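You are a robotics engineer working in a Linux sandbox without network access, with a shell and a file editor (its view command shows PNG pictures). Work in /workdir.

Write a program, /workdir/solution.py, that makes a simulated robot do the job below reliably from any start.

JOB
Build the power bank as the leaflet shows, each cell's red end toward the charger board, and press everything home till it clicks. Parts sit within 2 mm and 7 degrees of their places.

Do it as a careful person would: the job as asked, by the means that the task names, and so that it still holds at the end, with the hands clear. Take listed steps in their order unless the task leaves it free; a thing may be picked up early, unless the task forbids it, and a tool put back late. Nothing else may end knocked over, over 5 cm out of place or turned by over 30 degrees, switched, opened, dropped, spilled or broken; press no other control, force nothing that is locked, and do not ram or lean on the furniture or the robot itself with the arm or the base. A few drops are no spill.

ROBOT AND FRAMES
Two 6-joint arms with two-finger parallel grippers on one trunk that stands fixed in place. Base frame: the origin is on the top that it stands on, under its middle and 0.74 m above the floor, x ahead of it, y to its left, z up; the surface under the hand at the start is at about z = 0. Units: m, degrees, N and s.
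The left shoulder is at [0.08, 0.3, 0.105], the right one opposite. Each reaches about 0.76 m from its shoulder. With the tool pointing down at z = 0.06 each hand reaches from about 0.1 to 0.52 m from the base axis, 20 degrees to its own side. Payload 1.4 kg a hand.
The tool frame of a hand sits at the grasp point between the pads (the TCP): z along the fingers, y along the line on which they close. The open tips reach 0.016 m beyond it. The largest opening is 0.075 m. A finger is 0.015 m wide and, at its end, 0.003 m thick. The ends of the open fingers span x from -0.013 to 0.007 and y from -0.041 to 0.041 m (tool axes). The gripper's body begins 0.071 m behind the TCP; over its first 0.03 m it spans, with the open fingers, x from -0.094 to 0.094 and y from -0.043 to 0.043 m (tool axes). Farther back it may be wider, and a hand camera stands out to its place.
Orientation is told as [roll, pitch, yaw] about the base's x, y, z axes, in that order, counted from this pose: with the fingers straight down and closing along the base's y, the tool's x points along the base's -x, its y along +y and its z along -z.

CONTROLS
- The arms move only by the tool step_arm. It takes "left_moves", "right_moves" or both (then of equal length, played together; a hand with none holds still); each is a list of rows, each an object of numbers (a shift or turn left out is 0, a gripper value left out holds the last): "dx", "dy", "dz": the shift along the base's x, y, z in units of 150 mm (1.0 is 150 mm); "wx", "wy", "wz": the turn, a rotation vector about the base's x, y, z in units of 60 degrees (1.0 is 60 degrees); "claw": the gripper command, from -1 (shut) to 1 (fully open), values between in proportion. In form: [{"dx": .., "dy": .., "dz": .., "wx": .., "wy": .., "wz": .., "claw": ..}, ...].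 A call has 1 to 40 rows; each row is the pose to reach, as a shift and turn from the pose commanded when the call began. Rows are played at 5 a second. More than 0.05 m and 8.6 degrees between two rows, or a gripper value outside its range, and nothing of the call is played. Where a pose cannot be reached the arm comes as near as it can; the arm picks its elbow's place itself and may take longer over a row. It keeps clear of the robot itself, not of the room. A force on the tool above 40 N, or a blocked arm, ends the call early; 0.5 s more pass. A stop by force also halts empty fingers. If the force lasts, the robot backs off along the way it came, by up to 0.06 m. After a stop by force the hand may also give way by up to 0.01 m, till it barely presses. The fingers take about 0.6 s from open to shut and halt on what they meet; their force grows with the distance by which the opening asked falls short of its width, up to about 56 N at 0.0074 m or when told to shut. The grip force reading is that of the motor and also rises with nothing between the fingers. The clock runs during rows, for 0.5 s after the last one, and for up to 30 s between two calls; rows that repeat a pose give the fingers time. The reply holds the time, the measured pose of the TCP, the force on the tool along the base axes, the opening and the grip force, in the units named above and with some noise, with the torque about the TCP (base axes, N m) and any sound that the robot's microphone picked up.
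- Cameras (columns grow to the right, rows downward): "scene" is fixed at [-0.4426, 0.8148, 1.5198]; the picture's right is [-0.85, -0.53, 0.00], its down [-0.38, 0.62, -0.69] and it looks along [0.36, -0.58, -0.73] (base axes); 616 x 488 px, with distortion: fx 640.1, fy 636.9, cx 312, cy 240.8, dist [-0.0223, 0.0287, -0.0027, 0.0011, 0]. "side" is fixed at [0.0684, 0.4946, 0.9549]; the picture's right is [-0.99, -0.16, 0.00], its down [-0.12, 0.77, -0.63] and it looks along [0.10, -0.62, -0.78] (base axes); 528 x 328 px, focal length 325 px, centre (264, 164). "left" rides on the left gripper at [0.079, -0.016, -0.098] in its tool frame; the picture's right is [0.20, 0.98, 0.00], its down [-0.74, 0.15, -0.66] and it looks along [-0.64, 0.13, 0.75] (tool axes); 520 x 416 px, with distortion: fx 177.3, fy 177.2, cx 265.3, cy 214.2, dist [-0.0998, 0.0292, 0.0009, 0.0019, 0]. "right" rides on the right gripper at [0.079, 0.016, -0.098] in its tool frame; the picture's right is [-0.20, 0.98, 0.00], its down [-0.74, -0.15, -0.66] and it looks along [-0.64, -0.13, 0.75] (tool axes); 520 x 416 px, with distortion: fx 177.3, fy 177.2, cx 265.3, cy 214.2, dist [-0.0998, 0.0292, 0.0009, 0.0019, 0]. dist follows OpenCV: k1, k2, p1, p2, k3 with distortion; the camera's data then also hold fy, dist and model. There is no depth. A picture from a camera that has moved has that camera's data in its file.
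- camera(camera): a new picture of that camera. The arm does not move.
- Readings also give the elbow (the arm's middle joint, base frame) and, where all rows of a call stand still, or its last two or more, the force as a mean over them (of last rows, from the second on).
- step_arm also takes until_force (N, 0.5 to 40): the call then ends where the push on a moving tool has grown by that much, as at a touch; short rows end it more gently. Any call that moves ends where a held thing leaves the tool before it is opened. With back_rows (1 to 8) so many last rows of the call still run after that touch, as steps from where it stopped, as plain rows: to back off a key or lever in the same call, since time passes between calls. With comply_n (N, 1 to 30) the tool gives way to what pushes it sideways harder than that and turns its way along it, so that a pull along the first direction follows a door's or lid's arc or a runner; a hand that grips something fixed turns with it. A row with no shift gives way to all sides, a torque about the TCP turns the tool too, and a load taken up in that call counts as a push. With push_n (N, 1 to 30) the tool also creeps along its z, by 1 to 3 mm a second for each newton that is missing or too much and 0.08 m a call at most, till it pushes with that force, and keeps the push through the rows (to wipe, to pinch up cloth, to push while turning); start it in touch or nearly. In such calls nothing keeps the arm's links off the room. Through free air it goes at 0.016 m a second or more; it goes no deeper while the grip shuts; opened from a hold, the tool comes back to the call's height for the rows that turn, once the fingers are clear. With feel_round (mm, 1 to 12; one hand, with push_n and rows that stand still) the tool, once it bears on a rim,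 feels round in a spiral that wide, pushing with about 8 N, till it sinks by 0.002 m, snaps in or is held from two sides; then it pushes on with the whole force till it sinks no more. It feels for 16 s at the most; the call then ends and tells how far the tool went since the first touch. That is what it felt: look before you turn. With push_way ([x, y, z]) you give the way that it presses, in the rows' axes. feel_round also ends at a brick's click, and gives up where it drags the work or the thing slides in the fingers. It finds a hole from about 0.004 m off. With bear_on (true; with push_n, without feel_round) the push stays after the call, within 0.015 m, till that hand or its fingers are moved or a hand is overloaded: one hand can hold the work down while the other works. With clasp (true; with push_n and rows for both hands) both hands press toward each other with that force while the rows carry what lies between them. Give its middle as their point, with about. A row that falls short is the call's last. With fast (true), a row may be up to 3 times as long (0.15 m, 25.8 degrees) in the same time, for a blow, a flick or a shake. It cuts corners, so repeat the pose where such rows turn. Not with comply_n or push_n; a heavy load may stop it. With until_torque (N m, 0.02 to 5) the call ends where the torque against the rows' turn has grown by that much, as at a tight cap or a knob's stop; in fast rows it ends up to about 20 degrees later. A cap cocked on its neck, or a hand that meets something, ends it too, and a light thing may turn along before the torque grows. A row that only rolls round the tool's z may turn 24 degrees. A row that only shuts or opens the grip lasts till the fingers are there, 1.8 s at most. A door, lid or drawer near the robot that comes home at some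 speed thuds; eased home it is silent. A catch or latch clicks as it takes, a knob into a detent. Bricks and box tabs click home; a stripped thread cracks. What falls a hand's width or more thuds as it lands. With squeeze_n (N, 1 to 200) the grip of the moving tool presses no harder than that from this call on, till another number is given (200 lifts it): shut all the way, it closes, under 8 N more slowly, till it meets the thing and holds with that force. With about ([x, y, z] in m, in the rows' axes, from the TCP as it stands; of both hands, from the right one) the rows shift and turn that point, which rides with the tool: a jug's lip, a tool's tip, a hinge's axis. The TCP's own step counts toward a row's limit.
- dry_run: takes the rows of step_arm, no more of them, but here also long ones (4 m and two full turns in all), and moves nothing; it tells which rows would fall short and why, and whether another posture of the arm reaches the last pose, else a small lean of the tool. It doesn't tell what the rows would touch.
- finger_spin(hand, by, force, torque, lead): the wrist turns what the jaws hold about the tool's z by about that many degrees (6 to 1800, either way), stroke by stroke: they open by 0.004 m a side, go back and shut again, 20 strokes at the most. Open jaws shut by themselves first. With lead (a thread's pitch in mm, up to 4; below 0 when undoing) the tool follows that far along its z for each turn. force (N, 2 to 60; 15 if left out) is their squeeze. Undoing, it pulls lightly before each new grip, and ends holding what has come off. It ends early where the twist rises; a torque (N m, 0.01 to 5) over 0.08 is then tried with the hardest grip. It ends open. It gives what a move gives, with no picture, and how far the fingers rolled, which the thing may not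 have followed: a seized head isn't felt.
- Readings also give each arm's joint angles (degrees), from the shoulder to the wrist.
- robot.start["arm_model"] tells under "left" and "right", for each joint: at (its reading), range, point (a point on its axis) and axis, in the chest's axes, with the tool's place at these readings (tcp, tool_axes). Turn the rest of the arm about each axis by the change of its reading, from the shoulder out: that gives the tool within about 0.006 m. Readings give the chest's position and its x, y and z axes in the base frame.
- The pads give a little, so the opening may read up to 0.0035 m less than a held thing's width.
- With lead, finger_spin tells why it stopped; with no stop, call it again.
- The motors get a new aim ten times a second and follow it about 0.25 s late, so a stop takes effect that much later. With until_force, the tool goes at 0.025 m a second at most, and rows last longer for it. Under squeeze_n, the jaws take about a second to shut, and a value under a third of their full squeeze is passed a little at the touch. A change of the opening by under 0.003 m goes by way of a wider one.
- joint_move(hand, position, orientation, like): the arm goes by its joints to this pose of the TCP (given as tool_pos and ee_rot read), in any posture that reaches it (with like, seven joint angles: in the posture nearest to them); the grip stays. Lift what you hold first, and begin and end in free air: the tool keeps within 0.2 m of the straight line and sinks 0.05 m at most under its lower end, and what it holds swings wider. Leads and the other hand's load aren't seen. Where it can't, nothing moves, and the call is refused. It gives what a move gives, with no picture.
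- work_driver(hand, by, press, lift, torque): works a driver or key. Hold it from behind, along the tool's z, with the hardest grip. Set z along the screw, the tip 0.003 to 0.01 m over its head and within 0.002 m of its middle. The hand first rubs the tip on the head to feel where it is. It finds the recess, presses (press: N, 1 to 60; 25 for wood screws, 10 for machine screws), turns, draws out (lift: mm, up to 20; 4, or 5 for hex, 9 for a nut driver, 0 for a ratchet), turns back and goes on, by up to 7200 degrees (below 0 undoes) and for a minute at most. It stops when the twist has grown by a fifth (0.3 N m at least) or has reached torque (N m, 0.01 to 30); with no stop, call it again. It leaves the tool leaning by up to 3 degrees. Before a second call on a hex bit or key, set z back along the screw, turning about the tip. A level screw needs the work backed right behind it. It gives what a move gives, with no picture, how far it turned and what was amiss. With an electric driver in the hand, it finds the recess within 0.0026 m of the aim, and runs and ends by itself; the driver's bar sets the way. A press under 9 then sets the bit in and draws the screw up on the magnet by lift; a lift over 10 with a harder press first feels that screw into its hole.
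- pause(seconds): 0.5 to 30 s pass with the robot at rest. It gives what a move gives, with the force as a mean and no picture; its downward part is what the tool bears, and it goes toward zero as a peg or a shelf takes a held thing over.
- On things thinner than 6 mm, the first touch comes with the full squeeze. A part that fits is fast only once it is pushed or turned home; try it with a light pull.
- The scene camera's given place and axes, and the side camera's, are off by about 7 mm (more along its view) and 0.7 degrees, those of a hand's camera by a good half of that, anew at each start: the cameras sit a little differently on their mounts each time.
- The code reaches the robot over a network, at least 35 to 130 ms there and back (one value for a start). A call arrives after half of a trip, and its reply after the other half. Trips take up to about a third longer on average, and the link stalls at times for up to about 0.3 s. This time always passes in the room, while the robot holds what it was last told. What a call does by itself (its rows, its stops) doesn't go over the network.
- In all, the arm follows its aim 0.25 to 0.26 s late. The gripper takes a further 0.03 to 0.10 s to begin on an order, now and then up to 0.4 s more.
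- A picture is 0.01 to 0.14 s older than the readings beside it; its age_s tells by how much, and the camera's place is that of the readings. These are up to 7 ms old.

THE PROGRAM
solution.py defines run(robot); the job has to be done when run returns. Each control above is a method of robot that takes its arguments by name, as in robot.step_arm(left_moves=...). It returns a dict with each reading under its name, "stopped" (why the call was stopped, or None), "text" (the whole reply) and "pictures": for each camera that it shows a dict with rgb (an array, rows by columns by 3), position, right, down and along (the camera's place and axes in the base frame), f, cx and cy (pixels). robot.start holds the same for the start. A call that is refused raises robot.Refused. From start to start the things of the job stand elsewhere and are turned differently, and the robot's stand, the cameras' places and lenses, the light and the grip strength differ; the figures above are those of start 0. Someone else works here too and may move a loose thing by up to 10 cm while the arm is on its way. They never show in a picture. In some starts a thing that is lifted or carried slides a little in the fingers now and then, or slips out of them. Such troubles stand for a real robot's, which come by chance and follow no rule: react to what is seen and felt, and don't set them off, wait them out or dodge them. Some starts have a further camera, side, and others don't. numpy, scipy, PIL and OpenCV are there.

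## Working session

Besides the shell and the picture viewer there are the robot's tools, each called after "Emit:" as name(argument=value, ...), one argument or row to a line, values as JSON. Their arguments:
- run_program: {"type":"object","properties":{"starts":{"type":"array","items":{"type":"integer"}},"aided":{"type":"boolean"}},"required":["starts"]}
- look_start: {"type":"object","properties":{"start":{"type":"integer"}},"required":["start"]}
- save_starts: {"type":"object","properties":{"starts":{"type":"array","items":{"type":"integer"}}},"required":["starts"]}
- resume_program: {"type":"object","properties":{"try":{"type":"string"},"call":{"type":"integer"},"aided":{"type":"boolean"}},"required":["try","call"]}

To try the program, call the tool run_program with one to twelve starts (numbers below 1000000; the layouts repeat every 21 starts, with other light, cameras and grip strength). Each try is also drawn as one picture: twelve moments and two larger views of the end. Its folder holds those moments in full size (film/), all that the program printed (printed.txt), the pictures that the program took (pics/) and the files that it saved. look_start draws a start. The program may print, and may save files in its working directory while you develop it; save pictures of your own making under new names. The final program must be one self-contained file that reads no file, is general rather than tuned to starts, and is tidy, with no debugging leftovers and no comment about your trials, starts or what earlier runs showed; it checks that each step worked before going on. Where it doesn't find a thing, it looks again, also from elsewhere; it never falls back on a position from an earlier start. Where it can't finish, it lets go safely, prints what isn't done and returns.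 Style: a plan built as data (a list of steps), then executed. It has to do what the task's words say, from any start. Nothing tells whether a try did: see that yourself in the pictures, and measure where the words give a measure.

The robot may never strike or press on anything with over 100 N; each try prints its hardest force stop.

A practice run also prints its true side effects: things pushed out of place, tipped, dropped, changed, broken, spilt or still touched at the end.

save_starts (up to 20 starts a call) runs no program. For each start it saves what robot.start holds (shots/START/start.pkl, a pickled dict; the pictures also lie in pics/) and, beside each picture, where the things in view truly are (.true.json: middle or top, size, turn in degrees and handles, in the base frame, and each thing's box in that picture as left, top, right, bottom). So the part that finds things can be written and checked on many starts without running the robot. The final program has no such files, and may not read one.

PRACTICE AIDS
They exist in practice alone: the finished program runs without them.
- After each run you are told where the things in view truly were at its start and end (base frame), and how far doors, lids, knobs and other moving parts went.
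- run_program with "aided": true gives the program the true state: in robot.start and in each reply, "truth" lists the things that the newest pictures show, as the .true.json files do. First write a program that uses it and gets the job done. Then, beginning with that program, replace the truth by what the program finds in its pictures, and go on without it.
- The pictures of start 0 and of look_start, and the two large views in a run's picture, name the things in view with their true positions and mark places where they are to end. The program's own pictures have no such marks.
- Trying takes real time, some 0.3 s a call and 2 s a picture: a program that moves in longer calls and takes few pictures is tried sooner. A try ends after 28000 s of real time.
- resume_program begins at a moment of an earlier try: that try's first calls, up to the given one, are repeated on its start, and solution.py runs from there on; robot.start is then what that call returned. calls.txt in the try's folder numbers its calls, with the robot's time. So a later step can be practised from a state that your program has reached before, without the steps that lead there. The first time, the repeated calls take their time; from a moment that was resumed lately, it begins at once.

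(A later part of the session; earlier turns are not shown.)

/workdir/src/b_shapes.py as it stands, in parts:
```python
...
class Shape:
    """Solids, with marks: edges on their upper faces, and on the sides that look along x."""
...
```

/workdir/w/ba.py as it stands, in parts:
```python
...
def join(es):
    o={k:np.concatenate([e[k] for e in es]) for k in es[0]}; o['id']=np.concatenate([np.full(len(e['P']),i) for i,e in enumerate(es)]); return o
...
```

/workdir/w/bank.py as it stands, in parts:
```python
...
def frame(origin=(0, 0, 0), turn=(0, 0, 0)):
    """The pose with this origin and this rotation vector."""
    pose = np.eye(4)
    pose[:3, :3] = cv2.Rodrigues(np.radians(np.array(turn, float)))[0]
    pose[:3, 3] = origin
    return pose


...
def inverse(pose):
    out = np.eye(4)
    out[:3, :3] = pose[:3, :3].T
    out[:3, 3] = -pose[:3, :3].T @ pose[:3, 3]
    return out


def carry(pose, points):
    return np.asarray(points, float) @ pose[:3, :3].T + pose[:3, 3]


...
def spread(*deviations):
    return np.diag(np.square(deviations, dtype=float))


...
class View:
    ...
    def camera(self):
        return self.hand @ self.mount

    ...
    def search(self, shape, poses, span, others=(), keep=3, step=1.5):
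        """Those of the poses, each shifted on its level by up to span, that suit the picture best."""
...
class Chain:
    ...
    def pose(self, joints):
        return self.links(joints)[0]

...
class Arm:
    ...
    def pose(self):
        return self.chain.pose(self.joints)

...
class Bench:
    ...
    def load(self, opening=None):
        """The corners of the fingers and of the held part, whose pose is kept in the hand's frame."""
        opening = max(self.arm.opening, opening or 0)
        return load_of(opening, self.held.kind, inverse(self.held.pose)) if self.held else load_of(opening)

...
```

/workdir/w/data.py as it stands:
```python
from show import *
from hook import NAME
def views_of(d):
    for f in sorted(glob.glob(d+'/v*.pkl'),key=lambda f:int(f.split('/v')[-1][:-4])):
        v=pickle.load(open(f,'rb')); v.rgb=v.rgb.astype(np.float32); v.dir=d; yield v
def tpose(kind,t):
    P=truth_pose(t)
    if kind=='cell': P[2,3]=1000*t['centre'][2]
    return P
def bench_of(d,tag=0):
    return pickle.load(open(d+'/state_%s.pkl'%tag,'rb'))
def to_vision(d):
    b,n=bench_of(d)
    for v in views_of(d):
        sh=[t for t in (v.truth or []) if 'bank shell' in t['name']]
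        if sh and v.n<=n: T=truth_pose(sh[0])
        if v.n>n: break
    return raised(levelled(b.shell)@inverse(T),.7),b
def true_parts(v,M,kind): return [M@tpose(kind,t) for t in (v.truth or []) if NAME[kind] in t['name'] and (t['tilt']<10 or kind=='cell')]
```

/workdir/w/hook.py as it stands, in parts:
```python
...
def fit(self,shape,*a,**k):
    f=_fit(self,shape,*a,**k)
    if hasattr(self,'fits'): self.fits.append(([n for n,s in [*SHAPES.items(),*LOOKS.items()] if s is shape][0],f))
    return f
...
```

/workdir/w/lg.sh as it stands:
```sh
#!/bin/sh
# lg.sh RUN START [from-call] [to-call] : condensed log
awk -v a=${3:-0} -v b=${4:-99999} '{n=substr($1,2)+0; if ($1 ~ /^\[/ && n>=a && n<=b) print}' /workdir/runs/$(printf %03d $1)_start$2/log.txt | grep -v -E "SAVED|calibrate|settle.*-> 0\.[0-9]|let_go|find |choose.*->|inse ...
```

View /workdir/w/a.png

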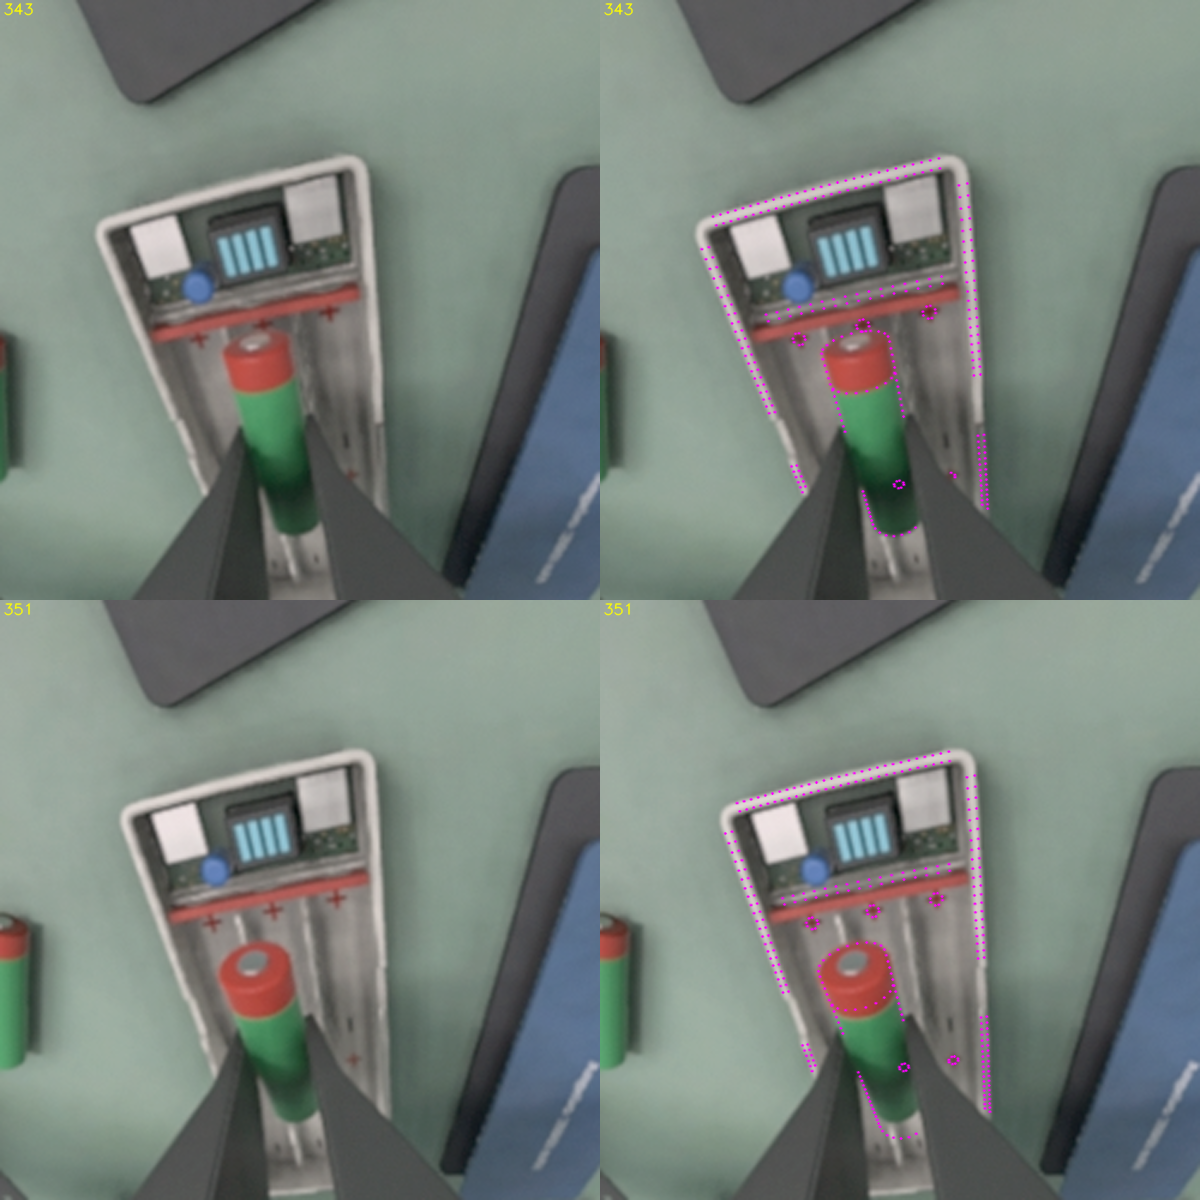

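```bash
cd /workdir; python - <<'E'
import json,glob
seen={}
for f in sorted(glob.glob('shots/*/pics/*right*.true.json'))+sorted(glob.glob('shots/*/pics/*side*.true.json')):
    d=json.load(open(f))
    for t in (d if isinstance(d,list) else d.get('things',d.get('truth',[]))):
        n=t['name']
        if any(k in n for k in('green cell','contact','strap','bank','charger','display','button cap','tray','holder','rest')):
            seen.setdefault(n,t)
for n,t in seen.items(): print(n,{k:v for k,v in t.items() if k not in('name','box','centre','yaw')})
E
```

```text
white bank shell {'size': [0.178, 0.068, 0.024], 'tilt': 0, 'foot_top_z': [0.0, 0.024]}
red contact strip {'size': [0.004, 0.062, 0.017], 'tilt': 0, 'foot_top_z': [0.005, 0.022]}
yellow contact strip {'size': [0.004, 0.062, 0.017], 'tilt': 0, 'foot_top_z': [0.005, 0.022]}
black contact strip {'size': [0.004, 0.062, 0.017], 'tilt': 0, 'foot_top_z': [0.005, 0.022]}
charger board {'size': [0.023, 0.06, 0.009], 'tilt': 0, 'foot_top_z': [0.013, 0.022]}
level display {'size': [0.014, 0.018, 0.016], 'tilt': 0, 'foot_top_z': [0.0, 0.016]}
blue button cap {'size': [0.008, 0.008, 0.015], 'tilt': 0, 'foot_top_z': [0.0, 0.015]}
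round green cell {'size': [0.065, 0.018, 0.018], 'tilt': 0, 'foot_top_z': [0.0, 0.018]}
orange cell strap {'size': [0.014, 0.068, 0.006], 'tilt': 0, 'foot_top_z': [0.01, 0.016]}
blue bank lid {'size': [0.178, 0.068, 0.005], 'tilt': 0, 'foot_top_z': [0.016, 0.022]}
black parts rest {'size': [0.19, 0.08, 0.019], 'tilt': 0, 'foot_top_z': [0.0, 0.019]}
```

```bash
cd /workdir; for s in 3 5 10 15 17; do echo "== $s"; grep -E "STATE" runs/034_start$s/log.txt | sed -E 's/^\[([0-9]+).*STATE ([a-z]+ [a-z]+).*(cap\([^)]*\)).*/\1 \3/' | grep "cap(" | head -7 | tr '\n' ';'; echo; grep -E "heard" runs/034_start$s/log.txt | sed -E 's/^\[([0-9]+).*heard: ([a-z, ]*).*/\1 \2/' | tr '\n' ';'; echo; done; sh w/lg.sh 34 3 140 200; cat w/shapefit.py
```

```text
== 3
146 cap(-67,-12,22 y126 t0);189 cap(-68,-11,22 y125 t0);234 cap(-67,-12,22 y125 t0);269 cap(-68,-11,22 y125 t0);334 cap(-68,-11,22 y125 t0);509 cap(-68,-11,22 y126 t0);552 cap(-68,-11,22 y126 t0);
105 snap;129 snap;186 snap;331 snap;404 snap;455 snap;506 snap;549 snap;593 snap;
== 5
176 cap(-68,-12,20 y156 t0);209 cap(-68,-11,20 y156 t0);301 cap(-68,-11,20 y155 t0);323 cap(-68,-11,20 y155 t0);372 cap(-68,-12,20 y155 t0);448 cap(-68,-12,20 y155 t0);
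130 snap;173 snap;206 snap;410 snap;445 snap;501 snap;
== 10
151 cap(-68,-11,20 y-2 t0);177 cap(-68,-11,20 y-2 t0);212 cap(-67,-11,20 y-2 t0);249 cap(-68,-11,20 y-2 t0);274 cap(-68,-11,20 y-2 t0);317 cap(-68,-10,20 y-2 t0);
108 snap;148 snap;314 snap;
== 15
154 cap(-70,2,13 y179 t90);
104 snap;
== 17
217 cap(-69,-12,11 y-97 t0);254 cap(-69,-14,11 y-97 t0);300 cap(-68,-14,11 y-97 t0);334 cap(-69,-13,11 y-97 t0);518 cap(-69,-13,11 y-97 t0);560 cap(-68,-14,11 y-97 t0);602 cap(-68,-14,11 y-97 t0);
557 snap;599 snap;
140 push 9.50 err [ 0.66 -0.27 0.78] F [-0.3 1. 8.4]
141 push 11 err [ 0.88 -0.59 0.68] F [ 0. 0. 10.7]
142 push 13 err [ 0.76 -0.29 0.67] F [-1.2 0.6 12.2]
143 push 15 err [ 0.87 -0.5 0.57] F [-0.5 -1. 12.9]
145 press button cap (0 0 15) -> False 
146 inspect button cap v146 s1.00 EST (-68.3,-10.4,20.5) y1 t3 TRUE (-67.3,-11.7,22.0) y126 t0 foot14
146 STATE button cap
149 sight_loose v149 Fit(P(182.2,-193.2,1.7 h110.8 t0.2) s1.00 v1.00) 
152 sight_loose v152 Fit(P(182.8,-193.7,1.9 h110.7 t0.3) s1.00 v1.00) 
152 locate Fit(P(182.5,-193.2,0.7 h110.8 t0.1) s0.00 v0.00) 
152 approach display Pick(P(-0.0,-0.0,9.0 h90.0 t0.0) y90 w14 o26 c0.6) P(0.0,0.0,0.0 h-0.0 t0.0)) 
156 close_in Fit(P(183.7,-193.2,1.1 h110.6 t0.1) s1.00 v1.00)
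158 grip 0 15 13.5
162 sight_held v162 s0.86 v0.71) held P(0.9,-0.4,10.0 h-90.1 t0.7) EST (-73.4,-1.4,49.3) y1 t1 TRUE (-74.0,-2.2,48.0) y1 t0 foot40
164 sight_held v164 s0.87 v0.71) held P(0.8,-0.3,10.0 h-90.0 t1.0) EST (-74.0,3.2,36.8) y0 t0 TRUE (-72.4,3.0,36.0) y0 t1 foot28
167 sight_held v167 s0.86 v0.71) held P(0.8,-0.4,10.0 h-90.0 t1.2) EST (-73.7,2.5,37.3) y0 t0 TRUE (-73.3,1.9,37.0) y0 t1 foot29
170 sight_held v170 s0.81 v0.71) held P(0.8,-0.5,10.0 h-89.9 t1.4) EST (-74.3,2.2,36.5) y-0 t0 TRUE (-75.3,1.8,36.0) y0 t1 foot28
172 settle P(298.1,-191.4,38.3 h176.7 t1.2) 0.50 tries=2 -> 1.14 err [1.11 0.25 0.13] F [0.9 0.1 0.6]
173 sight_held v173 s0.81 v0.71) held P(0.8,-0.5,10.0 h-89.9 t1.6) EST (-74.0,3.6,36.7) y0 t0 TRUE (-73.4,3.9,35.0) y0 t1 foot27
175 sight_held v175 s0.84 v0.71) held P(0.8,-0.7,10.0 h-90.0 t1.8) EST (-74.1,2.5,36.2) y0 t0 TRUE (-74.3,1.8,35.0) y1 t2 foot27
179 lower -> True 
180 grip 16.60 16.6
182 inspect display v182 s0.75 EST (-72.9,2.6,19.9) y0 t1 TRUE (-73.3,4.2,19.0) y-1 t0 foot11
186 !! None ['heard: snap']
186 push 5 err [ 0.8 -0.27 -0.15] F [ 0.3 -0.1 4.5]
188 press display (0 0 15.20) -> True 
189 inspect display v189 s0.95 EST (-72.9,1.2,20.2) y-2 t7 TRUE (-73.3,4.2,17.0) y-1 t0 foot10
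189 STATE display
192 sight_loose v192 Fit(P(382.5,-82.1,5.4 h177.2 t0.1) s0.88 v0.67) 
195 sight_loose v195 Fit(P(382.1,-83.6,5.3 h177.6 t0.1) s0.72 v1.00) 
195 locate Fit(P(382.2,-82.9,5.7 h177.5 t0.0) s0.00 v0.00) 
195 approach red strip Pick(P(-0.0,-12.0,14.5 h90.0 t0.0) y90 w3 o15 c1.0) P(0.0,0.0,0.0 h-0.0 t0.0)) 
199 close_in Fit(P(381.5,-81.4,5.6 h177.7 t0.0) s0.65 v0.90)
from dev import *
from scipy.spatial import cKDTree
def shapefit(make,theta,sig,views,pose,free=(1,1,1,0,0,1),nud=(.8,.8,.8),iters=6,reaches=(3,3,2,2,2,2,2,2),starts=None):
    names=list(theta); th=np.array([theta[n] for n in names],float); th0=th.copy(); sg=np.array([sig.get(n,1.0) for n in names])
    N=np.zeros((len(views),3)); bias=0
    if starts is not None: N=np.array([s[:3,3]-pose[:3,3] for s in starts])
    for it in range(iters):
        S=make(**dict(zip(names,th))); rows=[];rhs=[];n=len(th); M=n+6+3*len(views)+1
        Sp=[make(**dict(zip(names,th+.05*np.eye(n)[k]))) for k in range(n)]; allm=[]
        for i,v in enumerate(views):
            P=frame(N[i])@pose; e,_=v.edges(S,P)
            if len(e)<8: continue
            miss,sure,sl,_=v.misses(e,P,reaches[it]); px,al,ac=v.traced(e,P); J=np.zeros((len(e),M))
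            for k in range(n):
                e2=Sp[k].edges(carry(inverse(P),v.camera[:3,3])); p2,_,a2=v.traced(e2,P)
                d,ix=cKDTree(np.c_[e2.points,a2*3,e2.colours*9]).query(np.c_[e.points,ac*3,e.colours*9])
                J[:,k]=np.where(np.abs(((p2[ix]-px)*ac).sum(1))<.4,((p2[ix]-px)*ac).sum(1)/.05,0)
            J[:,n:n+6]=sl; J[:,n+6+3*i:n+9+3*i]=sl[:,:3]; J[:,-1]=1
            w=np.sqrt(sure/(1+((miss-bias)/(.3*reaches[it]))**2)**2)/.3*min(1,np.sqrt(60/len(e)))
            rows.append(J*w[:,None]); rhs.append(miss*w); allm.append((miss-bias)[sure>.3])
        pr=np.r_[1/sg,[.01 if f else 100 for f in free],np.tile(1/np.array(nud),len(views)),1/.15]
        cur=np.r_[th-th0,np.zeros(6),N.ravel(),0]
        A=np.vstack(rows+[np.diag(pr)]); b=np.r_[np.concatenate(rhs),-pr*cur]
        x=np.linalg.lstsq(A,b,rcond=None)[0]; C=np.sqrt(np.diag(np.linalg.inv(A.T@A)))
        th=th+x[:n]; pose=nudged(pose,x[n:n+6]); N+=x[n+6:-1].reshape(-1,3); bias=x[-1]
    m=np.concatenate(allm)
    print('  '.join('%s=%.2f(%.2f)'%t for t in zip(names,th,C)),'| bias %.2f'%bias,'med %.2f'%np.median(np.abs(m)),'in %.2f'%(np.abs(m)<.8).mean(),'pose',pose[:3,3],'nud',np.abs(N).max(0))
    return make(**dict(zip(names,th))),[frame(k)@pose for k in N]
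```

```bash
cd /workdir; awk '{n=substr($1,2)+0; if (n>=100 && n<=146) print}' runs/034_start3/log.txt | sed -E 's/ +/ /g' | grep -v -E "sight_shell|choose|find|sight_loose" | cut -c1-190
```

```text
[102 138s] glide P(296.2,-192.4,20.6 h177.0 t0.3) 0 shake=1 -> None err [ 0.83 0.41 -0.14 0.07 0.09 0.22] F [0.8 0.3 0.5]
[103 140s] glide P(296.2,-192.4,12.6 h177.0 t0.3) pace=4 -> None err [ 0.52 0.24 0.77 0.16 -0.11 0.12] F [-0.3 0.2 0.4]
[104 141s] push P(296.2,-192.4,12.6 h177.0 t0.3) 4 -> None err [ 2.33 0.11 -0.13 0.02 -0.59 0.1 ] F [ 0.4 -0.1 2.2]
[105 142s] !! None ['heard: snap']
[105 142s] push P(296.2,-192.4,12.6 h177.0 t0.3) 8 -> None err [ 2.44 -0.42 -1.45 0.03 -0.49 0.01] F [-0.3 0. 5.4]
[107 145s] glide P(296.2,-192.5,36.0 h177.0 t0.3) -> None err [ 1.78 -0.61 -0.22 -0.03 0. -0.09] F [0.6 0.4 0.2]
[107 145s] press charger board (0 3 1.60) -> True 
[108 145s] inspect charger board -> [-0.2 -0.34 0.48 -0.13 3.59 -0.33] v108 s0.82 EST (-73.7,-0.3,12.9) y-0 t4 TRUE (-73.1,0.2,13.0) y-1 t0 foot8
[108 145s] STATE charger board shell [0.277, -0.269, 0.012] -93.0 board(-73,0,13 y-1 t0)
[108 145s] === SAVED 1 call 108
[114 158s] locate cap@P(502.6,-367.0,-1.5 h131.8 t0.0) P(503.2,-367.0,6.6 h176.8 t12.0) 20.00 -> Fit(P(500.7,-365.0,1.2 h127.0 t0.0) s0.00 v0.00) 
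[114 158s] approach button cap -> (cap@P(500.7,-365.0,1.2 h127.0 t0.0) Fit(P(500.7,-365.0,1.2 h127.0 t0.0) s0.00 v0.00) Pick(P(-0.4,-0.4,8.1 h45.0 t12.0) y0 w8 o20 c3.2) P(0.0,0.0,0.0 h120.0
[117 166s] glide P(498.1,-364.6,24.6 h172.0 t12.0) shake=1 -> None err [ 0.2 0.21 0.69 -0.1 0.04 0.06] F [-0.1 0.3 0.7]
[118 166s] close_in cap@P(500.7,-365.0,1.2 h127.0 t0.0) Fit(P(500.7,-365.0,1.2 h127.0 t0.0) s0.00 v0.00) Pick(P(-0.4,-0.4,8.1 h45.0 t12.0) y0 w8 o20 c3.2) -> None END Fit(P(500.2,-364.5,0.7 
[119 168s] glide P(500.8,-364.6,8.8 h171.4 t12.0) pace=6 shake=0.60 -> None err [ 1.88 0.31 3.22 -0.09 -0.6 0.17] F [ 0.8 -0.6 0.6]
[120 171s] grip 0 15 -> None 6.4 at P(502.2,-364.2,12.0 h171.6 t12.5)
[121 172s] glide P(500.8,-364.6,20.8 h171.4 t12.0) -> None err [ 0.04 0.63 -1.6 -0.07 0.09 0.25] F [-2.3 1.2 -1.3]
[121 172s] pick_up cap@P(500.2,-364.5,0.7 h126.4 t0.0) Pick(P(-0.4,-0.4,8.1 h45.0 t12.0) y0 w8 o20 c3.2) -> None 
[121 172s] fetch button cap -> P(0.0,0.0,0.0 h120.0 t0.0) 
[124 176s] sight_held v124 arr -> True Fit(P(285.3,-196.2,41.7 h26.7 t1.1) s0.82 v0.47) held P(3.9,0.3,10.9 h-180.0 t11.4) EST (-68.9,-7.9,49.5) y120 t1 TRUE (-68.8,-5.6,48.0) y125 t0 foot40
[125 180s] glide P(283.0,-195.4,32.8 h-152.9 t11.4) shake=1 -> None err [ 0.58 0.21 1. 0.06 -0.22 -0.02] F [-0.3 -0.1 -0.5]
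[126 180s] sight_held v126 arr -> True Fit(P(281.9,-196.1,22.5 h27.0 t0.5) s0.94 v0.44) held P(3.8,0.3,10.8 h-180.0 t11.3) EST (-68.1,-10.9,30.3) y120 t0 TRUE (-68.6,-9.6,29.0) y125 t1 foot2
[126 180s] align button cap P(0.0,0.0,0.0 h120.0 t0.0) -> P(282.9,-195.8,24.4 h-153.0 t11.4) 
[127 182s] glide P(282.9,-195.8,29.1 h-153.0 t11.4) pace=4 shake=0.60 -> None err [ 0.97 0.19 0.91 0.03 -0.07 0.11] F [-1.7 -0.1 -1.2]
[128 184s] glide P(282.9,-195.8,24.4 h-153.0 t11.4) pace=4 shake=0.60 -> None err [ 0.89 0.16 2.21 -0.01 0.02 0.11] F [ 0.2 -0.1 0.6]
[128 184s] lower P(282.9,-195.8,24.4 h-153.0 t11.4) -> True 
[129 186s] !! None ['heard: snap']
[129 186s] grip 11 -> None 11.7 at P(283.6,-195.5,26.6 h-152.9 t11.3)
[130 188s] glide P(280.5,-196.9,37.4 h-153.0 t11.4) -> None err [ 0.82 0.68 1.18 -0.05 -0.11 0.19] F [-0.9 -0.8 -0.2]
[130 188s] let_go P(282.9,-195.8,24.4 h-153.0 t11.4) 3 -> None 
[130 188s] insert button cap P(0.0,0.0,0.0 h120.0 t0.0) -> None 
[131 188s] inspect button cap -> [-0.43 0.63 0.96 0.08 2.69 -0.36] v131 s1.00 EST (-68.4,-10.7,21.1) y-0 t3 TRUE (-68.3,-11.8,22.0) y126 t0 foot14
[134 194s] glide P(282.7,-195.8,38.1 h176.4 t0.1) 0 shake=1 -> None err [ 0.28 -0.13 0.46 0.02 -0.14 0.22] F [-0.7 -0.8 0.1]
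[135 196s] glide P(282.7,-195.9,30.1 h176.4 t0.1) pace=4 -> None err [ 0.34 0.27 1.09 0.11 -0.15 0.22] F [0.4 0.1 0.3]
[136 197s] push P(282.7,-195.9,30.1 h176.4 t0.1) 3 -> None err [ 0.77 -0.27 1. 0.01 -0.23 0.11] F [ 0.4 -0.8 2.6]
[137 198s] push P(282.7,-195.9,30.1 h176.4 t0.1) 5 -> None err [ 0.77 -0.05 0.9 0.01 -0.24 0.21] F [-0.7 0.5 4.1]
[138 200s] push P(282.7,-195.9,30.1 h176.4 t0.1) 6.50 -> None err [ 0.89 -0.58 0.9 0.01 -0.24 0.11] F [0.7 1.3 5.1]
[139 201s] push P(282.7,-195.9,30.1 h176.4 t0.1) 8 -> None err [ 0.77 -0.38 0.88 -0.09 -0.22 0.11] F [-1.5 0.3 6.3]
[140 202s] push P(282.7,-195.9,30.1 h176.4 t0.1) 9.50 -> None err [ 0.66 -0.27 0.78 -0.09 -0.23 0.21] F [-0.3 1. 8.4]
[141 203s] push P(282.7,-195.9,30.1 h176.4 t0.1) 11 -> None err [ 0.88 -0.59 0.68 -0.09 -0.23 0.11] F [ 0. 0. 10.7]
[142 204s] push P(282.7,-195.9,30.1 h176.4 t0.1) 13 -> None err [ 0.76 -0.29 0.67 -0.18 -0.21 0.11] F [-1.2 0.6 12.2]
[143 206s] push P(282.7,-195.9,30.1 h176.4 t0.1) 15 -> None err [ 0.87 -0.5 0.57 -0.18 -0.21 0.11] F [-0.5 -1. 12.9]
[145 208s] glide P(282.7,-195.8,36.0 h176.4 t0.1) -> None err [-0.58 -0.28 -0.46 -0.14 0.27 0.12] F [-0.3 0.4 -0.2]
[145 208s] press button cap (0 0 15) -> False 
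[146 208s] inspect button cap -> [ 0.24 0.6 0.27 -2.47 -1.82 1.24] v146 s1.00 EST (-68.3,-10.4,20.5) y1 t3 TRUE (-67.3,-11.7,22.0) y126 t0 foot14
[146 208s] STATE button cap shell [0.278, -0.268, 0.012] -94.0 board(-73,-1,13 y0 t0) cap(-67,-12,22 y126 t0)
[146 208s] === SAVED 2 call 146
```

```bash
cd /workdir; for r in 034_start5:160:176 034_start10:136:151; do IFS=: read d a b <<< "$r"; echo == $d; awk -v a=$a -v b=$b '{n=substr($1,2)+0; if (n>=a && n<=b) print}' runs/$d/log.txt | sed -E 's/ +/ /g; s/P\([^)]*\)//' | grep -v -E "sight_shell|choose|find|sight_loose|SAVED|let_go|insert|align" | cut -c1-150; done; grep -l "pop" runs/*/log.txt; grep -B7 -A4 "heard: pop" runs/02*/log.txt | sed -E 's/ +/ /g; s/P\([^)]*\)//' | cut -c1-170 | head -40
```

```text
== 034_start5
[160 208s] glide  pace=4 shake=0.60 -> None err [ 0.44 -0.27 0.8 0.07 0.08 -0.15] F [ 1.1 0. -0.6]
[161 210s] glide  pace=4 shake=0.60 -> None err [ 0.85 0.12 0.71 -0.01 -0.04 -0.17] F [ 0.5 -0.3 -0.2]
[161 210s] lower  -> True 
[162 211s] grip 11 -> None 10.9 at 
[163 213s] glide  -> None err [-0.98 -0.6 0.23 0.02 0.26 -0.06] F [ 1. 0.3 -0.1]
[164 213s] inspect button cap -> [ 0.04 0.17 0.56 -5.02 0.71 -1.9 ] v164 s1.00 EST (-68.2,-10.5,20.7) y-2 t5 TRUE (-67.8,-12.2,22.0) y156 t0 foot14
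[165 218s] glide  0 shake=1 -> None err [ 0.57 0.03 1.23 0.01 -0.09 -0.14] F [ 0. 0. -0.3]
[166 220s] glide  pace=4 -> None err [ 1.7 -0.09 1.4 0.12 -0.29 -0.13] F [-0.3 -0.6 1.7]
[167 221s] push  3 -> None err [ 1.6 0.34 1.09 0.01 -0.29 -0.03] F [-0.7 0.1 2.2]
[168 222s] push  5 -> None err [ 1.7 0.15 0.9 0.01 -0.29 -0.03] F [-0.6 0.3 3.2]
[169 223s] push  6.50 -> None err [ 1.8 -0.04 0.7 0.02 -0.29 -0.03] F [0.3 0.9 5.6]
[170 225s] push  8 -> None err [ 1.7 0.33 0.6 0.02 -0.29 0.07] F [ 0. -0.7 6.2]
[171 226s] push  9.50 -> None err [ 1.7 0.11 0.5 -0.09 -0.29 -0.03] F [-0.7 0.6 6.8]
[172 227s] push  11 -> None err [ 1.9 -0.23 0.31 0.02 -0.29 -0.13] F [-0.5 -0.8 7.9]
[173 228s] !! None ['heard: snap']
[173 228s] push  13 -> None err [ 1.7 -0.28 -0.79 -0.09 -0.29 -0.13] F [-1.5 -0.3 9.1]
[175 231s] glide  -> None err [-1.01 -0.69 -0.44 -0.08 0.39 -0.15] F [-0.4 0. -0.9]
[175 231s] press button cap (0 0 15) -> True 
[176 231s] inspect button cap -> [-0.27 0.2 -0.24 0.9 0.64 -0.53] v176 s1.00 EST (-68.5,-11.2,20.0) y-1 t1 TRUE (-67.8,-12.2,20.0) y156 t0 foot13
[176 231s] STATE button cap shell [0.293, -0.293, 0.012] -91.0 board(-73,-0,13 y0 t0) cap(-68,-12,20 y156 t0)
== 034_start10
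[136 185s] glide  pace=4 shake=0.60 -> None err [ 1.16 -0.33 0.58 -0.11 -0.2 -0.07] F [ 0. 0.1 -0.3]
[137 188s] glide  pace=4 shake=0.60 -> None err [ 0.68 -0.22 0.62 -0.01 -0.19 -0.07] F [-1. -0.1 0.1]
[137 188s] lower  -> True 
[138 189s] grip 11 -> None 10.4 at 
[139 191s] glide  -> None err [-0.08 -0.53 -0.14 -0.14 0.09 -0.07] F [ 1.3 0. -0.5]
[140 191s] inspect button cap -> [-0.33 0.22 0.19 -3.41 3.57 -0.21] v140 s1.00 EST (-68.2,-10.6,20.4) y-0 t5 TRUE (-68.2,-10.6,22.0) y-2 t0 foot14
[141 195s] glide  0 shake=1 -> None err [ 0.13 0. 0.03 -0.11 -0.17 -0.04] F [ 0. -0.5 0.1]
[142 197s] glide  pace=4 -> None err [ 0.23 -0.01 1. -0.19 -0.06 0.06] F [0.1 0.1 2.4]
[143 198s] push  3 -> None err [ 0.52 -0.2 0.8 -0.19 -0.06 -0.04] F [0.3 0.1 4.1]
[144 199s] push  5 -> None err [ 0.62 -0.3 0.61 -0.19 -0.06 -0.04] F [0.2 1. 2.8]
[145 200s] push  6.50 -> None err [ 0.62 -0.3 0.51 -0.19 -0.06 -0.04] F [-0.3 1.7 5.2]
[146 202s] push  8 -> None err [ 0.44 -0.63 0.11 -0.31 -0.14 -0.04] F [ 1.7 -0.6 8. ]
[147 203s] push  9.50 -> None err [ 0.42 -0.62 0.01 -0.29 -0.04 -0.04] F [0.9 0.4 8.9]
[148 204s] !! None ['heard: snap']
[148 204s] push  11 -> None err [ 0.54 -0.43 -0.78 -0.31 -0.14 -0.04] F [1. 0.4 8.9]
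[150 206s] glide  -> None err [-0.54 -0.39 -0.33 -0.14 0.23 -0.04] F [-0.1 0.2 -0.3]
[150 206s] press button cap (0 0 15) -> True 
[151 206s] inspect button cap -> [ 0.08 0.17 -0.08 -0.67 -0.26 0.43] v151 s1.00 EST (-68.3,-11.0,20.1) y0 t1 TRUE (-68.2,-10.6,20.0) y-2 t0 foot13
[151 206s] STATE button cap shell [0.272, -0.325, 0.012] -98.0 board(-74,1,13 y0 t0) cap(-68,-11,20 y-2 t0)
runs/023_start14/log.txt
runs/029_start15/log.txt
runs/023_start14/log.txt-[135 177s] sight_shell v135 -> True Fit( s0.93 v0.88)
runs/023_start14/log.txt-[135 177s] inspect button cap -> [ 0.44 1.21 1.03 -2.33 1.78 -0.42] v135 s1.00 EST (-67.7,-9.7,18.5) y-0 t3 TRUE (-67.3,-12.2,22.0) y117 t0 foot1
runs/023_start14/log.txt-[136 178s] glide  0 -> True err [ 0.01 -0.14 -0.71 -0.04 -0.28 0.12] F [ 0.7 -0.5 -0.5]
runs/023_start14/log.txt-[137 181s] settle  1 -> 0.78 err [-0.76 0.18 0.36 0.02 0.03 0.12] F [-0.2 -0.7 -0.5] trim [-0.1 0.01 -0.19 0.02 -0.04 -0.12]
runs/023_start14/log.txt-[138 183s] !! None ['heard: snap']
runs/023_start14/log.txt-[138 183s] glide  pace=4 push=4 -> True err [ 1.5 0.11 4.26 0.16 -0.25 0.02] F [-0.3 -0.7 9.5]
runs/023_start14/log.txt-[139 185s] glide  pace=4 push=8 -> True err [ 1.61 -0.11 4.16 0.06 -0.26 -0.08] F [ 0.5 -0.2 9.8]
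runs/023_start14/log.txt:[140 187s] !! None ['heard: pop']
runs/023_start14/log.txt-[140 187s] glide  pace=4 push=13 -> True err [ 1.72 -0.11 3.56 0.06 -0.26 -0.08] F [ 0.2 -0.1 12.6]
runs/023_start14/log.txt-[141 189s] glide  pace=4 push=19 -> True err [ 1.62 -0.31 3.06 0.06 -0.26 0.02] F [ 0.6 -0.1 19.9]
runs/023_start14/log.txt-[142 192s] glide  pace=4 push=26 -> True err [ 1.01 -0.35 2.64 -0.15 -0.19 0.12] F [ 0.7 0.6 26.2]
runs/023_start14/log.txt-[143 193s] glide  -> True err [-1.05 -0.34 0.57 -0.03 0.41 0.12] F [ 0.5 0.4 -0.7]
--
runs/029_start15/log.txt-[244 319s] glide  7 -> True err [ 0.83 0.89 0.75 0.22 -0.07 0.07] F [ 0.2 -0.2 2. ]
runs/029_start15/log.txt-[245 322s] settle  -> 0.10 err [-0.09 0.05 -0.54 0.02 0.12 0.16] F [-0.6 -0.8 -0.3] trim [ 0.09 -0.22 -0.04 0.07 -0.04 0.08]
runs/029_start15/log.txt:[246 324s] !! None ['heard: pop']
runs/029_start15/log.txt-[246 324s] glide  pace=4 -> True err [ 1.31 0.93 3.59 0.22 -0.17 0.17] F [1.1 0.5 2. ]
runs/029_start15/log.txt-[247 326s] grip 4.30 15 -> None 4.6 at 
runs/029_start15/log.txt-[248 327s] grip 0 15 -> None 0.0 at 
runs/029_start15/log.txt-[249 328s] glide  pace=4 -> True err [-0.55 0.23 -0.21 0.12 0.22 0.16] F [ 1.3 0. -2.1]
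```

```bash
cd /workdir; python - <<'E'
import re,glob,numpy as np
for f in sorted(glob.glob('runs/034*/log.txt')):
    out=[];first=None
    for l in open(f):
        m=re.search(r' pick_up ([a-z ]+)@.*Pick\(P\(([^ ]*) h.* t([0-9.]+)\) y',l)
        if m: kind=m.group(1); first=True; pk=m.group(2)
        m=re.search(r'sight_held v(\d+).* s([0-9.]+) v.*held P\(([^ ]*) h([-0-9.]*) t([0-9.]*)\) EST \(([^)]*)\).*TRUE \(([^)]*)\)',l)
        if m and first:
            first=False; g=lambda x:np.array(list(map(float,x.split(',')))); d=g(m.group(6))-g(m.group(7))
            out.append('%s s%s (%s) t%s d%s'%(kind[:3],m.group(2)[1:],m.group(3),m.group(5),d.round(0).astype(int)))
    print(f[5:16],' | '.join(out))
E
grep -l "left the tool\|leaves the tool\|slip" runs/*/log.txt runs/*/printed.txt 2>/dev/null; grep -h "!!" runs/*/log.txt | sed -E 's/^\[[^]]*\] *//; s/[0-9.]+/N/g' | cut -c1-150 | sort | uniq -c | sort -rn | head -14
```

```text
034_start10 boa s.59 (3.3,-0.1,5.4) t0.2 d[0 0 0] | cap s.00 (-0.2,0.3,9.2) t0.4 d[ 0  0 -1] | red s.66 (11.5,-0.8,15.5) t1.8 d[ 1 -1  0] | yel s.66 (-0.7,-0.8,15.0) t1.0 d[0 0 1] | cel s.90 (0.8,0.1,-3.2) t1.5 d[0 0 0]
034_start13 cap s.00 (-0.6,0.2,8.8) t0.7 d[ 0  1 -1] | dis s.97 (-0.1,-0.3,10.1) t0.9 d[1 0 0] | red s.57 (10.9,-0.3,13.4) t0.3 d[0 0 0] | yel s.56 (-0.2,-0.4,13.2) t0.7 d[0 2 1] | cel s.86 (0.4,-0.2,-1.7) t11.3 d[1 0 0] | cel s.86 (1.5,-0.1,-2.3) t0.9 d[1 0 0] | cel s.98 (-14.5,-0.3,3.5) t12.2 d[ 2 -1 -1] | cel s.88 (0.1,0.0,-1.8) t0.1 d[0 0 0] | cel s.81 (-14.1,-0.2,4.7) t24.1 d[3 0 1] | cel s.82 (0.9,-0.2,-3.3) t0.4 d[ 3  1 -2] | str s.00 (-0.0,-0.1,4.0) t0.6 d[-2  0  0] | str s.00 (0.2,0.0,3.8) t0.4 d[0 0 0] | lid s.99 (-0.1,0.2,1.9) t0.5 d[1 0 1]
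034_start15 boa s.68 (1.8,-0.1,5.3) t0.3 d[1 1 2] | cap s.00 (2.3,0.8,9.9) t11.5 d[ 0 -4  2] | dis s.90 (0.7,-0.2,9.4) t0.6 d[ 1 -1  2]
034_start17 cap s.94 (2.6,-0.0,8.8) t11.6 d[ 1  2 -1] | dis s.86 (-0.1,-0.1,10.1) t1.4 d[1 1 0] | red s.63 (12.3,-0.8,15.8) t1.6 d[1 1 0] | yel s.66 (0.1,-0.9,15.1) t1.7 d[1 2 0] | cel s.92 (-1.0,0.0,-2.5) t1.2 d[ 2  0 -1] | cel s.81 (-1.2,0.1,-2.2) t1.1 d[-1  0  0] | cel s.89 (0.2,0.2,-1.7) t0.6 d[-2  0  0]
034_start3/ boa s.57 (2.5,0.2,5.8) t0.3 d[0 0 1] | cap s.82 (3.9,0.3,10.9) t11.4 d[ 0 -2  2] | dis s.86 (0.9,-0.4,10.0) t0.7 d[1 1 1] | red s.62 (11.9,0.2,15.1) t1.1 d[0 0 0] | yel s.67 (1.4,0.1,15.7) t0.5 d[0 0 0] | cel s.87 (0.3,0.2,-3.2) t0.1 d[ 0 -1  0] | cel s.80 (15.4,0.0,-3.3) t1.3 d[1 0 1] | cel s.76 (-1.8,0.2,-1.6) t12.0 d[0 0 0] | cel s.80 (-4.1,0.1,-3.2) t0.7 d[ 0  0 -1] | str s.94 (-0.7,0.1,2.3) t11.8 d[-1 -1  0] | str s.00 (-0.9,0.1,2.0) t0.6 d[-1  0  0] | lid s.00 (-0.1,-0.0,3.2) t0.4 d[ 1 -1  1]
034_start5/ boa s.58 (3.2,0.0,5.2) t0.2 d[0 1 0] | cap s.00 (2.0,0.0,7.8) t11.6 d[-2 -1 -1] | dis s.97 (-0.1,-0.0,10.3) t25.5 d[-1  0  1] | red s.45 (12.0,-0.7,15.9) t1.3 d[2 2 0] | cel s.92 (-0.4,-0.1,-1.7) t0.1 d[ 1 -1 -1] | cel s.64 (2.4,0.5,-2.3) t0.7 d[0 0 0] | cel s.71 (0.9,0.4,-2.5) t0.2 d[0 0 0] | cel s.93 (17.3,0.0,1.9) t11.1 d[2 0 0] | cel s.97 (1.1,-0.5,1.9) t35.1 d[0 0 1]
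runs/019_start14/log.txt
runs/020_start14/log.txt
runs/025_start14/log.txt
     34 !! None ['stops so far: N, the hardest at N N']
     33 !! None ['heard: snap']
     19 !! None ["right joints allow a turn about the tool's z of: [N, -N]"] ["right joints allow a turn about the tool's z of"]
      4 !! None ["right hand out of reach, approached as far as the arm can: row N (row N: the arm would meet the robot's body; short by N m and N degrees)"]
      3 !! stopped in row N (right hand): the held thing left the tool; the commanded pose is now the measured one ['stopped in row N (right hand): the held t
      3 !! stopped in row N (right hand): the force on the tool passed its limit at N N (the readings are from after the stop); the commanded pose is now the 
      2 !! None ['right hand out of reach, approached as far as the arm can: row N (row N: joint N at its end (N is at the shoulder); short by N m and N degre
      2 !! None ['heard: pop']
```

```bash
cd /workdir; for r in 019_start14 020_start14 025_start14; do echo == $r; grep -B5 -A3 "left the tool" runs/$r/log.txt | sed -E 's/ +/ /g' | cut -c1-190; done; grep -E "sight_held|pick_up|grip " runs/025_start14/log.txt | sed -E 's/ +/ /g; s/arr -> True Fit\(P\([^)]*\)//; s/@P\([^)]*\)//' | cut -c1-170 | head -24
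```

```text
== 019_start14
[101 140s] 101
[104 144s] 104
[108 153s] settle P(263.0,-244.2,33.8 h-174.1 t0.1) 0.50 -> 0.44 err [-0.37 -0.24 -0.22 -0.11 0.02 -0.16] F [ 0.1 0.3 -0.3] trim [ 0. 0. -0.19 0.02 0.03 -0. ]
[110 155s] glide P(263.0,-244.2,13.8 h-174.1 t0.1) pace=4 -> True err [ 0.06 -0.24 3.31 -0.1 -0.07 -0.26] F [ 0.7 -0.3 5.4]
[111 157s] grip 0 15 -> None 2.7
[113 158s] !! stopped in row 5 (right hand): the held thing left the tool; the commanded pose is now the measured one ['stopped in row 5 (right hand): the held thing left the tool; the comma
[113 158s] glide P(263.0,-244.2,21.8 h-174.1 t0.1) pace=2 -> False err [ 0.75 -0.54 -0.68 -0.08 -0.17 -0.26] F [-0.8 0.1 -0.1]
[114 158s] [('white bank shell', [0.279, -0.312, 0.012], 0), ('charger board', [0.272, -0.239, 0.013], 0)]
[115 161s] glide P(263.0,-244.2,33.8 h-174.1 t0.1) pace=2 -> True err [-0.72 0.28 -0.94 -0.04 0.23 0.14] F [ 1.1 -0.5 -0.8]
== 020_start14
[78 118s] settle P(267.3,-243.7,33.7 h-174.1 t0.1) 0.40 -> 0.14 err [ 0.14 0.03 0.33 -0.02 0.04 -0.06] F [-0.1 0.1 -0.3] trim [-0.01 -0.03 -0.09 -0.03 0.09 0.03]
[80 120s] glide P(267.3,-243.7,13.7 h-174.1 t0.1) pace=4 -> True err [-0.25 -0.06 3.84 -0.02 0.04 -0.06] F [0.6 0.2 4.1]
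[81 121s] grip 0 15 -> None 3.0
[83 123s] glide P(267.3,-243.7,19.7 h-174.1 t0.1) pace=2 -> True err [-0.29 -0.25 -0.37 0.07 0.15 -0.06] F [ 0.3 -0.4 -2. ]
[84 123s] [('white bank shell', [0.279, -0.311, 0.013], 0), ('charger board', [0.273, -0.238, 0.014], 0)] 3.0
[85 124s] !! stopped in row 6 (right hand): the held thing left the tool; the commanded pose is now the measured one ['stopped in row 6 (right hand): the held thing left the tool; the comman
[85 124s] glide P(267.3,-243.7,29.7 h-174.1 t0.1) pace=2 -> False err [ 0.28 0.78 -3.15 0.18 0.07 0.04] F [ 1.3 -0.4 1. ]
[86 124s] [('white bank shell', [0.279, -0.312, 0.012], 0), ('charger board', [0.273, -0.239, 0.013], 0)] 0.1
== 025_start14
[163 218s] settle P(156.6,-351.9,29.7 h75.3 t23.8) 1 -> 0.55 err [ 0.45 -0.32 0.32 -0.06 0.01 -0.17] F [-0.8 0.1 -0.1] trim [-0.1 0.04 -0.14 -0.01 0. -0.13]
[164 218s] sight_loose v164 display@P(151.5,-346.1,0.5 h165.3 t1.2) 5 -> Fit(P(151.7,-346.2,1.1 h165.5 t0.8) s1.00 v1.00) 
[164 218s] close_in display@P(151.5,-346.1,0.5 h165.3 t1.2) Fit(P(151.5,-346.1,0.5 h165.3 t1.2) s0.95 v1.00) Pick(P(1.0,-0.6,9.2 h-90.0 t23.2) y90 w14 o26 c8.2) -> None 
[165 220s] glide P(150.7,-345.4,9.9 h75.4 t23.2) pace=6 -> True err [ 0.65 -0.31 -0.3 -0.11 0.17 0.13] F [ 0.2 -0.1 1.8]
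[166 222s] grip 0 15 -> None 16.4
[167 223s] !! stopped in row 3 (right hand): the held thing left the tool; the commanded pose is now the measured one ['stopped in row 3 (right hand): the held thing left the tool; the comma
[167 223s] glide P(150.7,-345.4,19.9 h75.4 t23.2) -> False err [ 0.82 -0.66 -3.31 -0.36 -0.07 -0.14] F [ 0.3 -0.2 2.4]
[167 223s] pick_up display@P(151.5,-346.3,0.6 h165.5 t0.0) Pick(P(1.0,-0.6,9.2 h-90.0 t23.2) y90 w14 o26 c8.2) -> None 
[170 228s] sight_held v170 arr -> True Fit(P(275.2,-239.7,39.9 h-84.3 t3.0) s0.66 v0.70) held P(-2.0,-0.4,9.4 h-90.2 t15.0) EST (-71.4,0.3,47.6) y-0 t3 TRUE (-71.3,0.5,41.0) y-1 t1 foot33
[166 222s] grip 0 15 -> None 16.4
[167 223s] pick_up display Pick(P(1.0,-0.6,9.2 h-90.0 t23.2) y90 w14 o26 c8.2) -> None 
[170 228s] sight_held v170  s0.66 v0.70) held P(-2.0,-0.4,9.4 h-90.2 t15.0) EST (-71.4,0.3,47.6) y-0 t3 TRUE (-71.3,0.5,41.0) y-1 t1 foot33
[176 242s] sight_held v176  s0.67 v0.70) held P(-2.1,-0.4,9.4 h-90.2 t15.3) EST (-73.4,-1.5,41.9) y0 t1 TRUE (-72.7,-2.4,36.0) y0 t4 foot28
[181 254s] sight_held v181  s0.68 v0.69) held P(-2.2,-0.5,9.3 h-90.2 t15.7) EST (-74.1,-2.1,42.1) y-0 t1 TRUE (-72.9,-4.4,36.0) y0 t4 foot28
[186 266s] sight_held v186  s0.65 v0.69) held P(-2.3,-0.6,9.3 h-90.2 t16.0) EST (-74.1,-2.7,42.2) y-0 t1 TRUE (-74.0,-4.0,36.0) y-1 t5 foot28
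[191 278s] sight_held v191  s0.62 v0.69) held P(-2.4,-0.6,9.4 h-90.1 t16.3) EST (-73.9,-3.1,41.9) y-0 t1 TRUE (-73.0,-4.1,36.0) y-1 t6 foot28
[193 281s] grip 16.40 -> None 16.7
[219 326s] grip 4.30 15 -> None 5.1
[220 328s] grip 0 15 -> None 3.4
[221 329s] pick_up red strip Pick(P(-0.0,-0.0,14.5 h90.0 t0.0) y90 w3 o15 c1.1) -> None 
[224 333s] sight_held v224  s0.64 v0.44) held P(-0.2,0.3,14.1 h-89.5 t0.3) EST (-56.9,1.5,47.6) y-0 t1 TRUE (-56.7,1.9,45.0) y1 t0 foot36
[230 347s] sight_held v230  s0.58 v0.44) held P(-0.2,0.4,14.1 h-89.4 t0.1) EST (-56.8,0.5,36.0) y-0 t0 TRUE (-55.9,0.7,32.0) y0 t1 foot23
[232 350s] grip 5.40 -> None 4.6
[255 386s] grip 4.30 15 -> None 4.8
[256 388s] grip 0 15 -> None 3.3
[257 389s] pick_up yellow strip Pick(P(-0.0,-0.0,14.5 h90.0 t0.0) y90 w3 o15 c1.2) -> None 
[260 393s] sight_held v260  s0.69 v0.47) held P(0.3,0.7,16.6 h-90.3 t1.8) EST (13.5,0.6,49.6) y1 t2 TRUE (12.4,0.4,50.0) y0 t3 foot41
[265 404s] sight_held v265  s0.74 v0.47) held P(0.4,0.7,16.6 h-90.6 t2.0) EST (13.4,-0.3,36.7) y0 t0 TRUE (13.9,-1.9,37.0) y-1 t1 foot28
[267 408s] grip 5.40 -> None 6.6
```

```bash
cd /workdir
cd w; cat > t25.py <<'E'
from data import *
from shapefit import shapefit
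def make(a,b,c,r1,r2): return Shape([rod((b,0,0),(c,0,0),r2,'green'),rod((a,0,0),(b,0,0),r1,'red')])
# seated cells, referenced to the shell fit in the same view
for run,lo,hi,seat in (('034_start3',335,460,(-21,0,12.9)),('034_start13',470,600,(-21,0,12.9)),('034_start3',456,545,(49,22.05,12.9)),('034_start17',561,620,(-21,0,12.9)),('034_start5',414,500,(-21,-22.05,12.9))):
    V=[];S=[]
    for v in views_of('../runs/'+run):
        sh=[f for k,f in v.fits if k=='shell' and f.support>.85]
        if lo<=v.n<=hi and sh:
            P=sh[-1].pose@frame(seat); f=v.fit(SHAPES['cell'],P,spread(2,.3,.3,.2,.2,.3))
            if f.support>.5 and f.seen>.6: V.append(v); S.append(P); print(v.n,(inverse(P)@f.pose)[:3,3].round(1),round(f.support,2),round(f.seen,2),'cam',carry(inverse(P),v.camera[:3,3]).round(),end=' | ')
    print()
E
python t25.py
```

```text
483 [0.4 0.2 0.1] 0.77 0.95 cam [-77.  -3. 148.] | 485 [0.4 0.3 0.1] 0.78 0.94 cam [-81.  -4. 132.] | 488 [0.3 0.1 0.1] 0.8 0.93 cam [-79.  -2. 133.] | 493 [ 0.5 -0.1  0.2] 0.81 0.82 cam [-80.  -4. 133.] | 500 [ 0.5 -0.2  0.2] 0.86 1.0 cam [-80.  -3. 134.] | 518 [0.4 0.1 0.3] 0.53 0.89 cam [-118.   43.  130.] | 536 [ 0.4 -0.1  0.3] 0.76 0.83 cam [-118.   43.  117.] | 545 [ 0.5  0.1 -0.1] 0.97 1.0 cam [-18. -55. 135.] | 
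502 [ 0.7 -0.3  0.3] 0.77 0.83 cam [-86.  20. 134.] | 509 [ 0.4 -0.4  0.1] 0.87 0.8 cam [-80.  22. 136.] | 533 [ 0.5 -0.1  0.2] 0.56 1.0 cam [ -91. -121.  125.] | 
578 [0.4 0.3 0.1] 0.79 1.0 cam [-88.  -7. 150.] | 580 [0.5 0.3 0.2] 0.78 0.86 cam [-92.  -7. 137.] | 583 [0.5 0.3 0.1] 0.8 0.86 cam [-92.  -7. 136.] | 585 [0.6 0.2 0.2] 0.8 0.88 cam [-91.  -5. 137.] | 587 [0.7 0.1 0.3] 0.84 0.86 cam [-92.  -5. 137.] | 589 [0.6 0.3 0.2] 0.78 0.85 cam [-92.  -6. 136.] | 595 [ 0.5 -0.4  0.2] 0.82 0.8 cam [-91.  -6. 138.] | 602 [ 0.4 -0.1  0.1] 0.86 1.0 cam [-88.  -7. 138.] | 618 [ 0.1 -0.5 -0.2] 0.81 0.82 cam [ 90.   3. 149.] | 
429 [ 0.4  0.1 -0.3] 0.82 1.0 cam [ 74.  27. 143.] | 431 [ 0.5  0.1 -0.4] 0.74 1.0 cam [ 70.  30. 131.] | 433 [ 0.4  0.1 -0.4] 0.76 1.0 cam [ 71.  29. 130.] | 437 [ 0.6  0.2 -0.5] 0.77 1.0 cam [ 71.  29. 131.] | 441 [ 0.4  0.1 -0.3] 0.75 1.0 cam [ 72.  29. 133.] | 448 [ 0.4  0.1 -0.3] 0.77 1.0 cam [ 73.  29. 131.] | 467 [ 0.4  0.3 -0.1] 0.86 1.0 cam [ 10. -24. 180.] | 473 [ 0.3  0.4 -0.1] 0.89 1.0 cam [ 10. -25. 179.] | 
```

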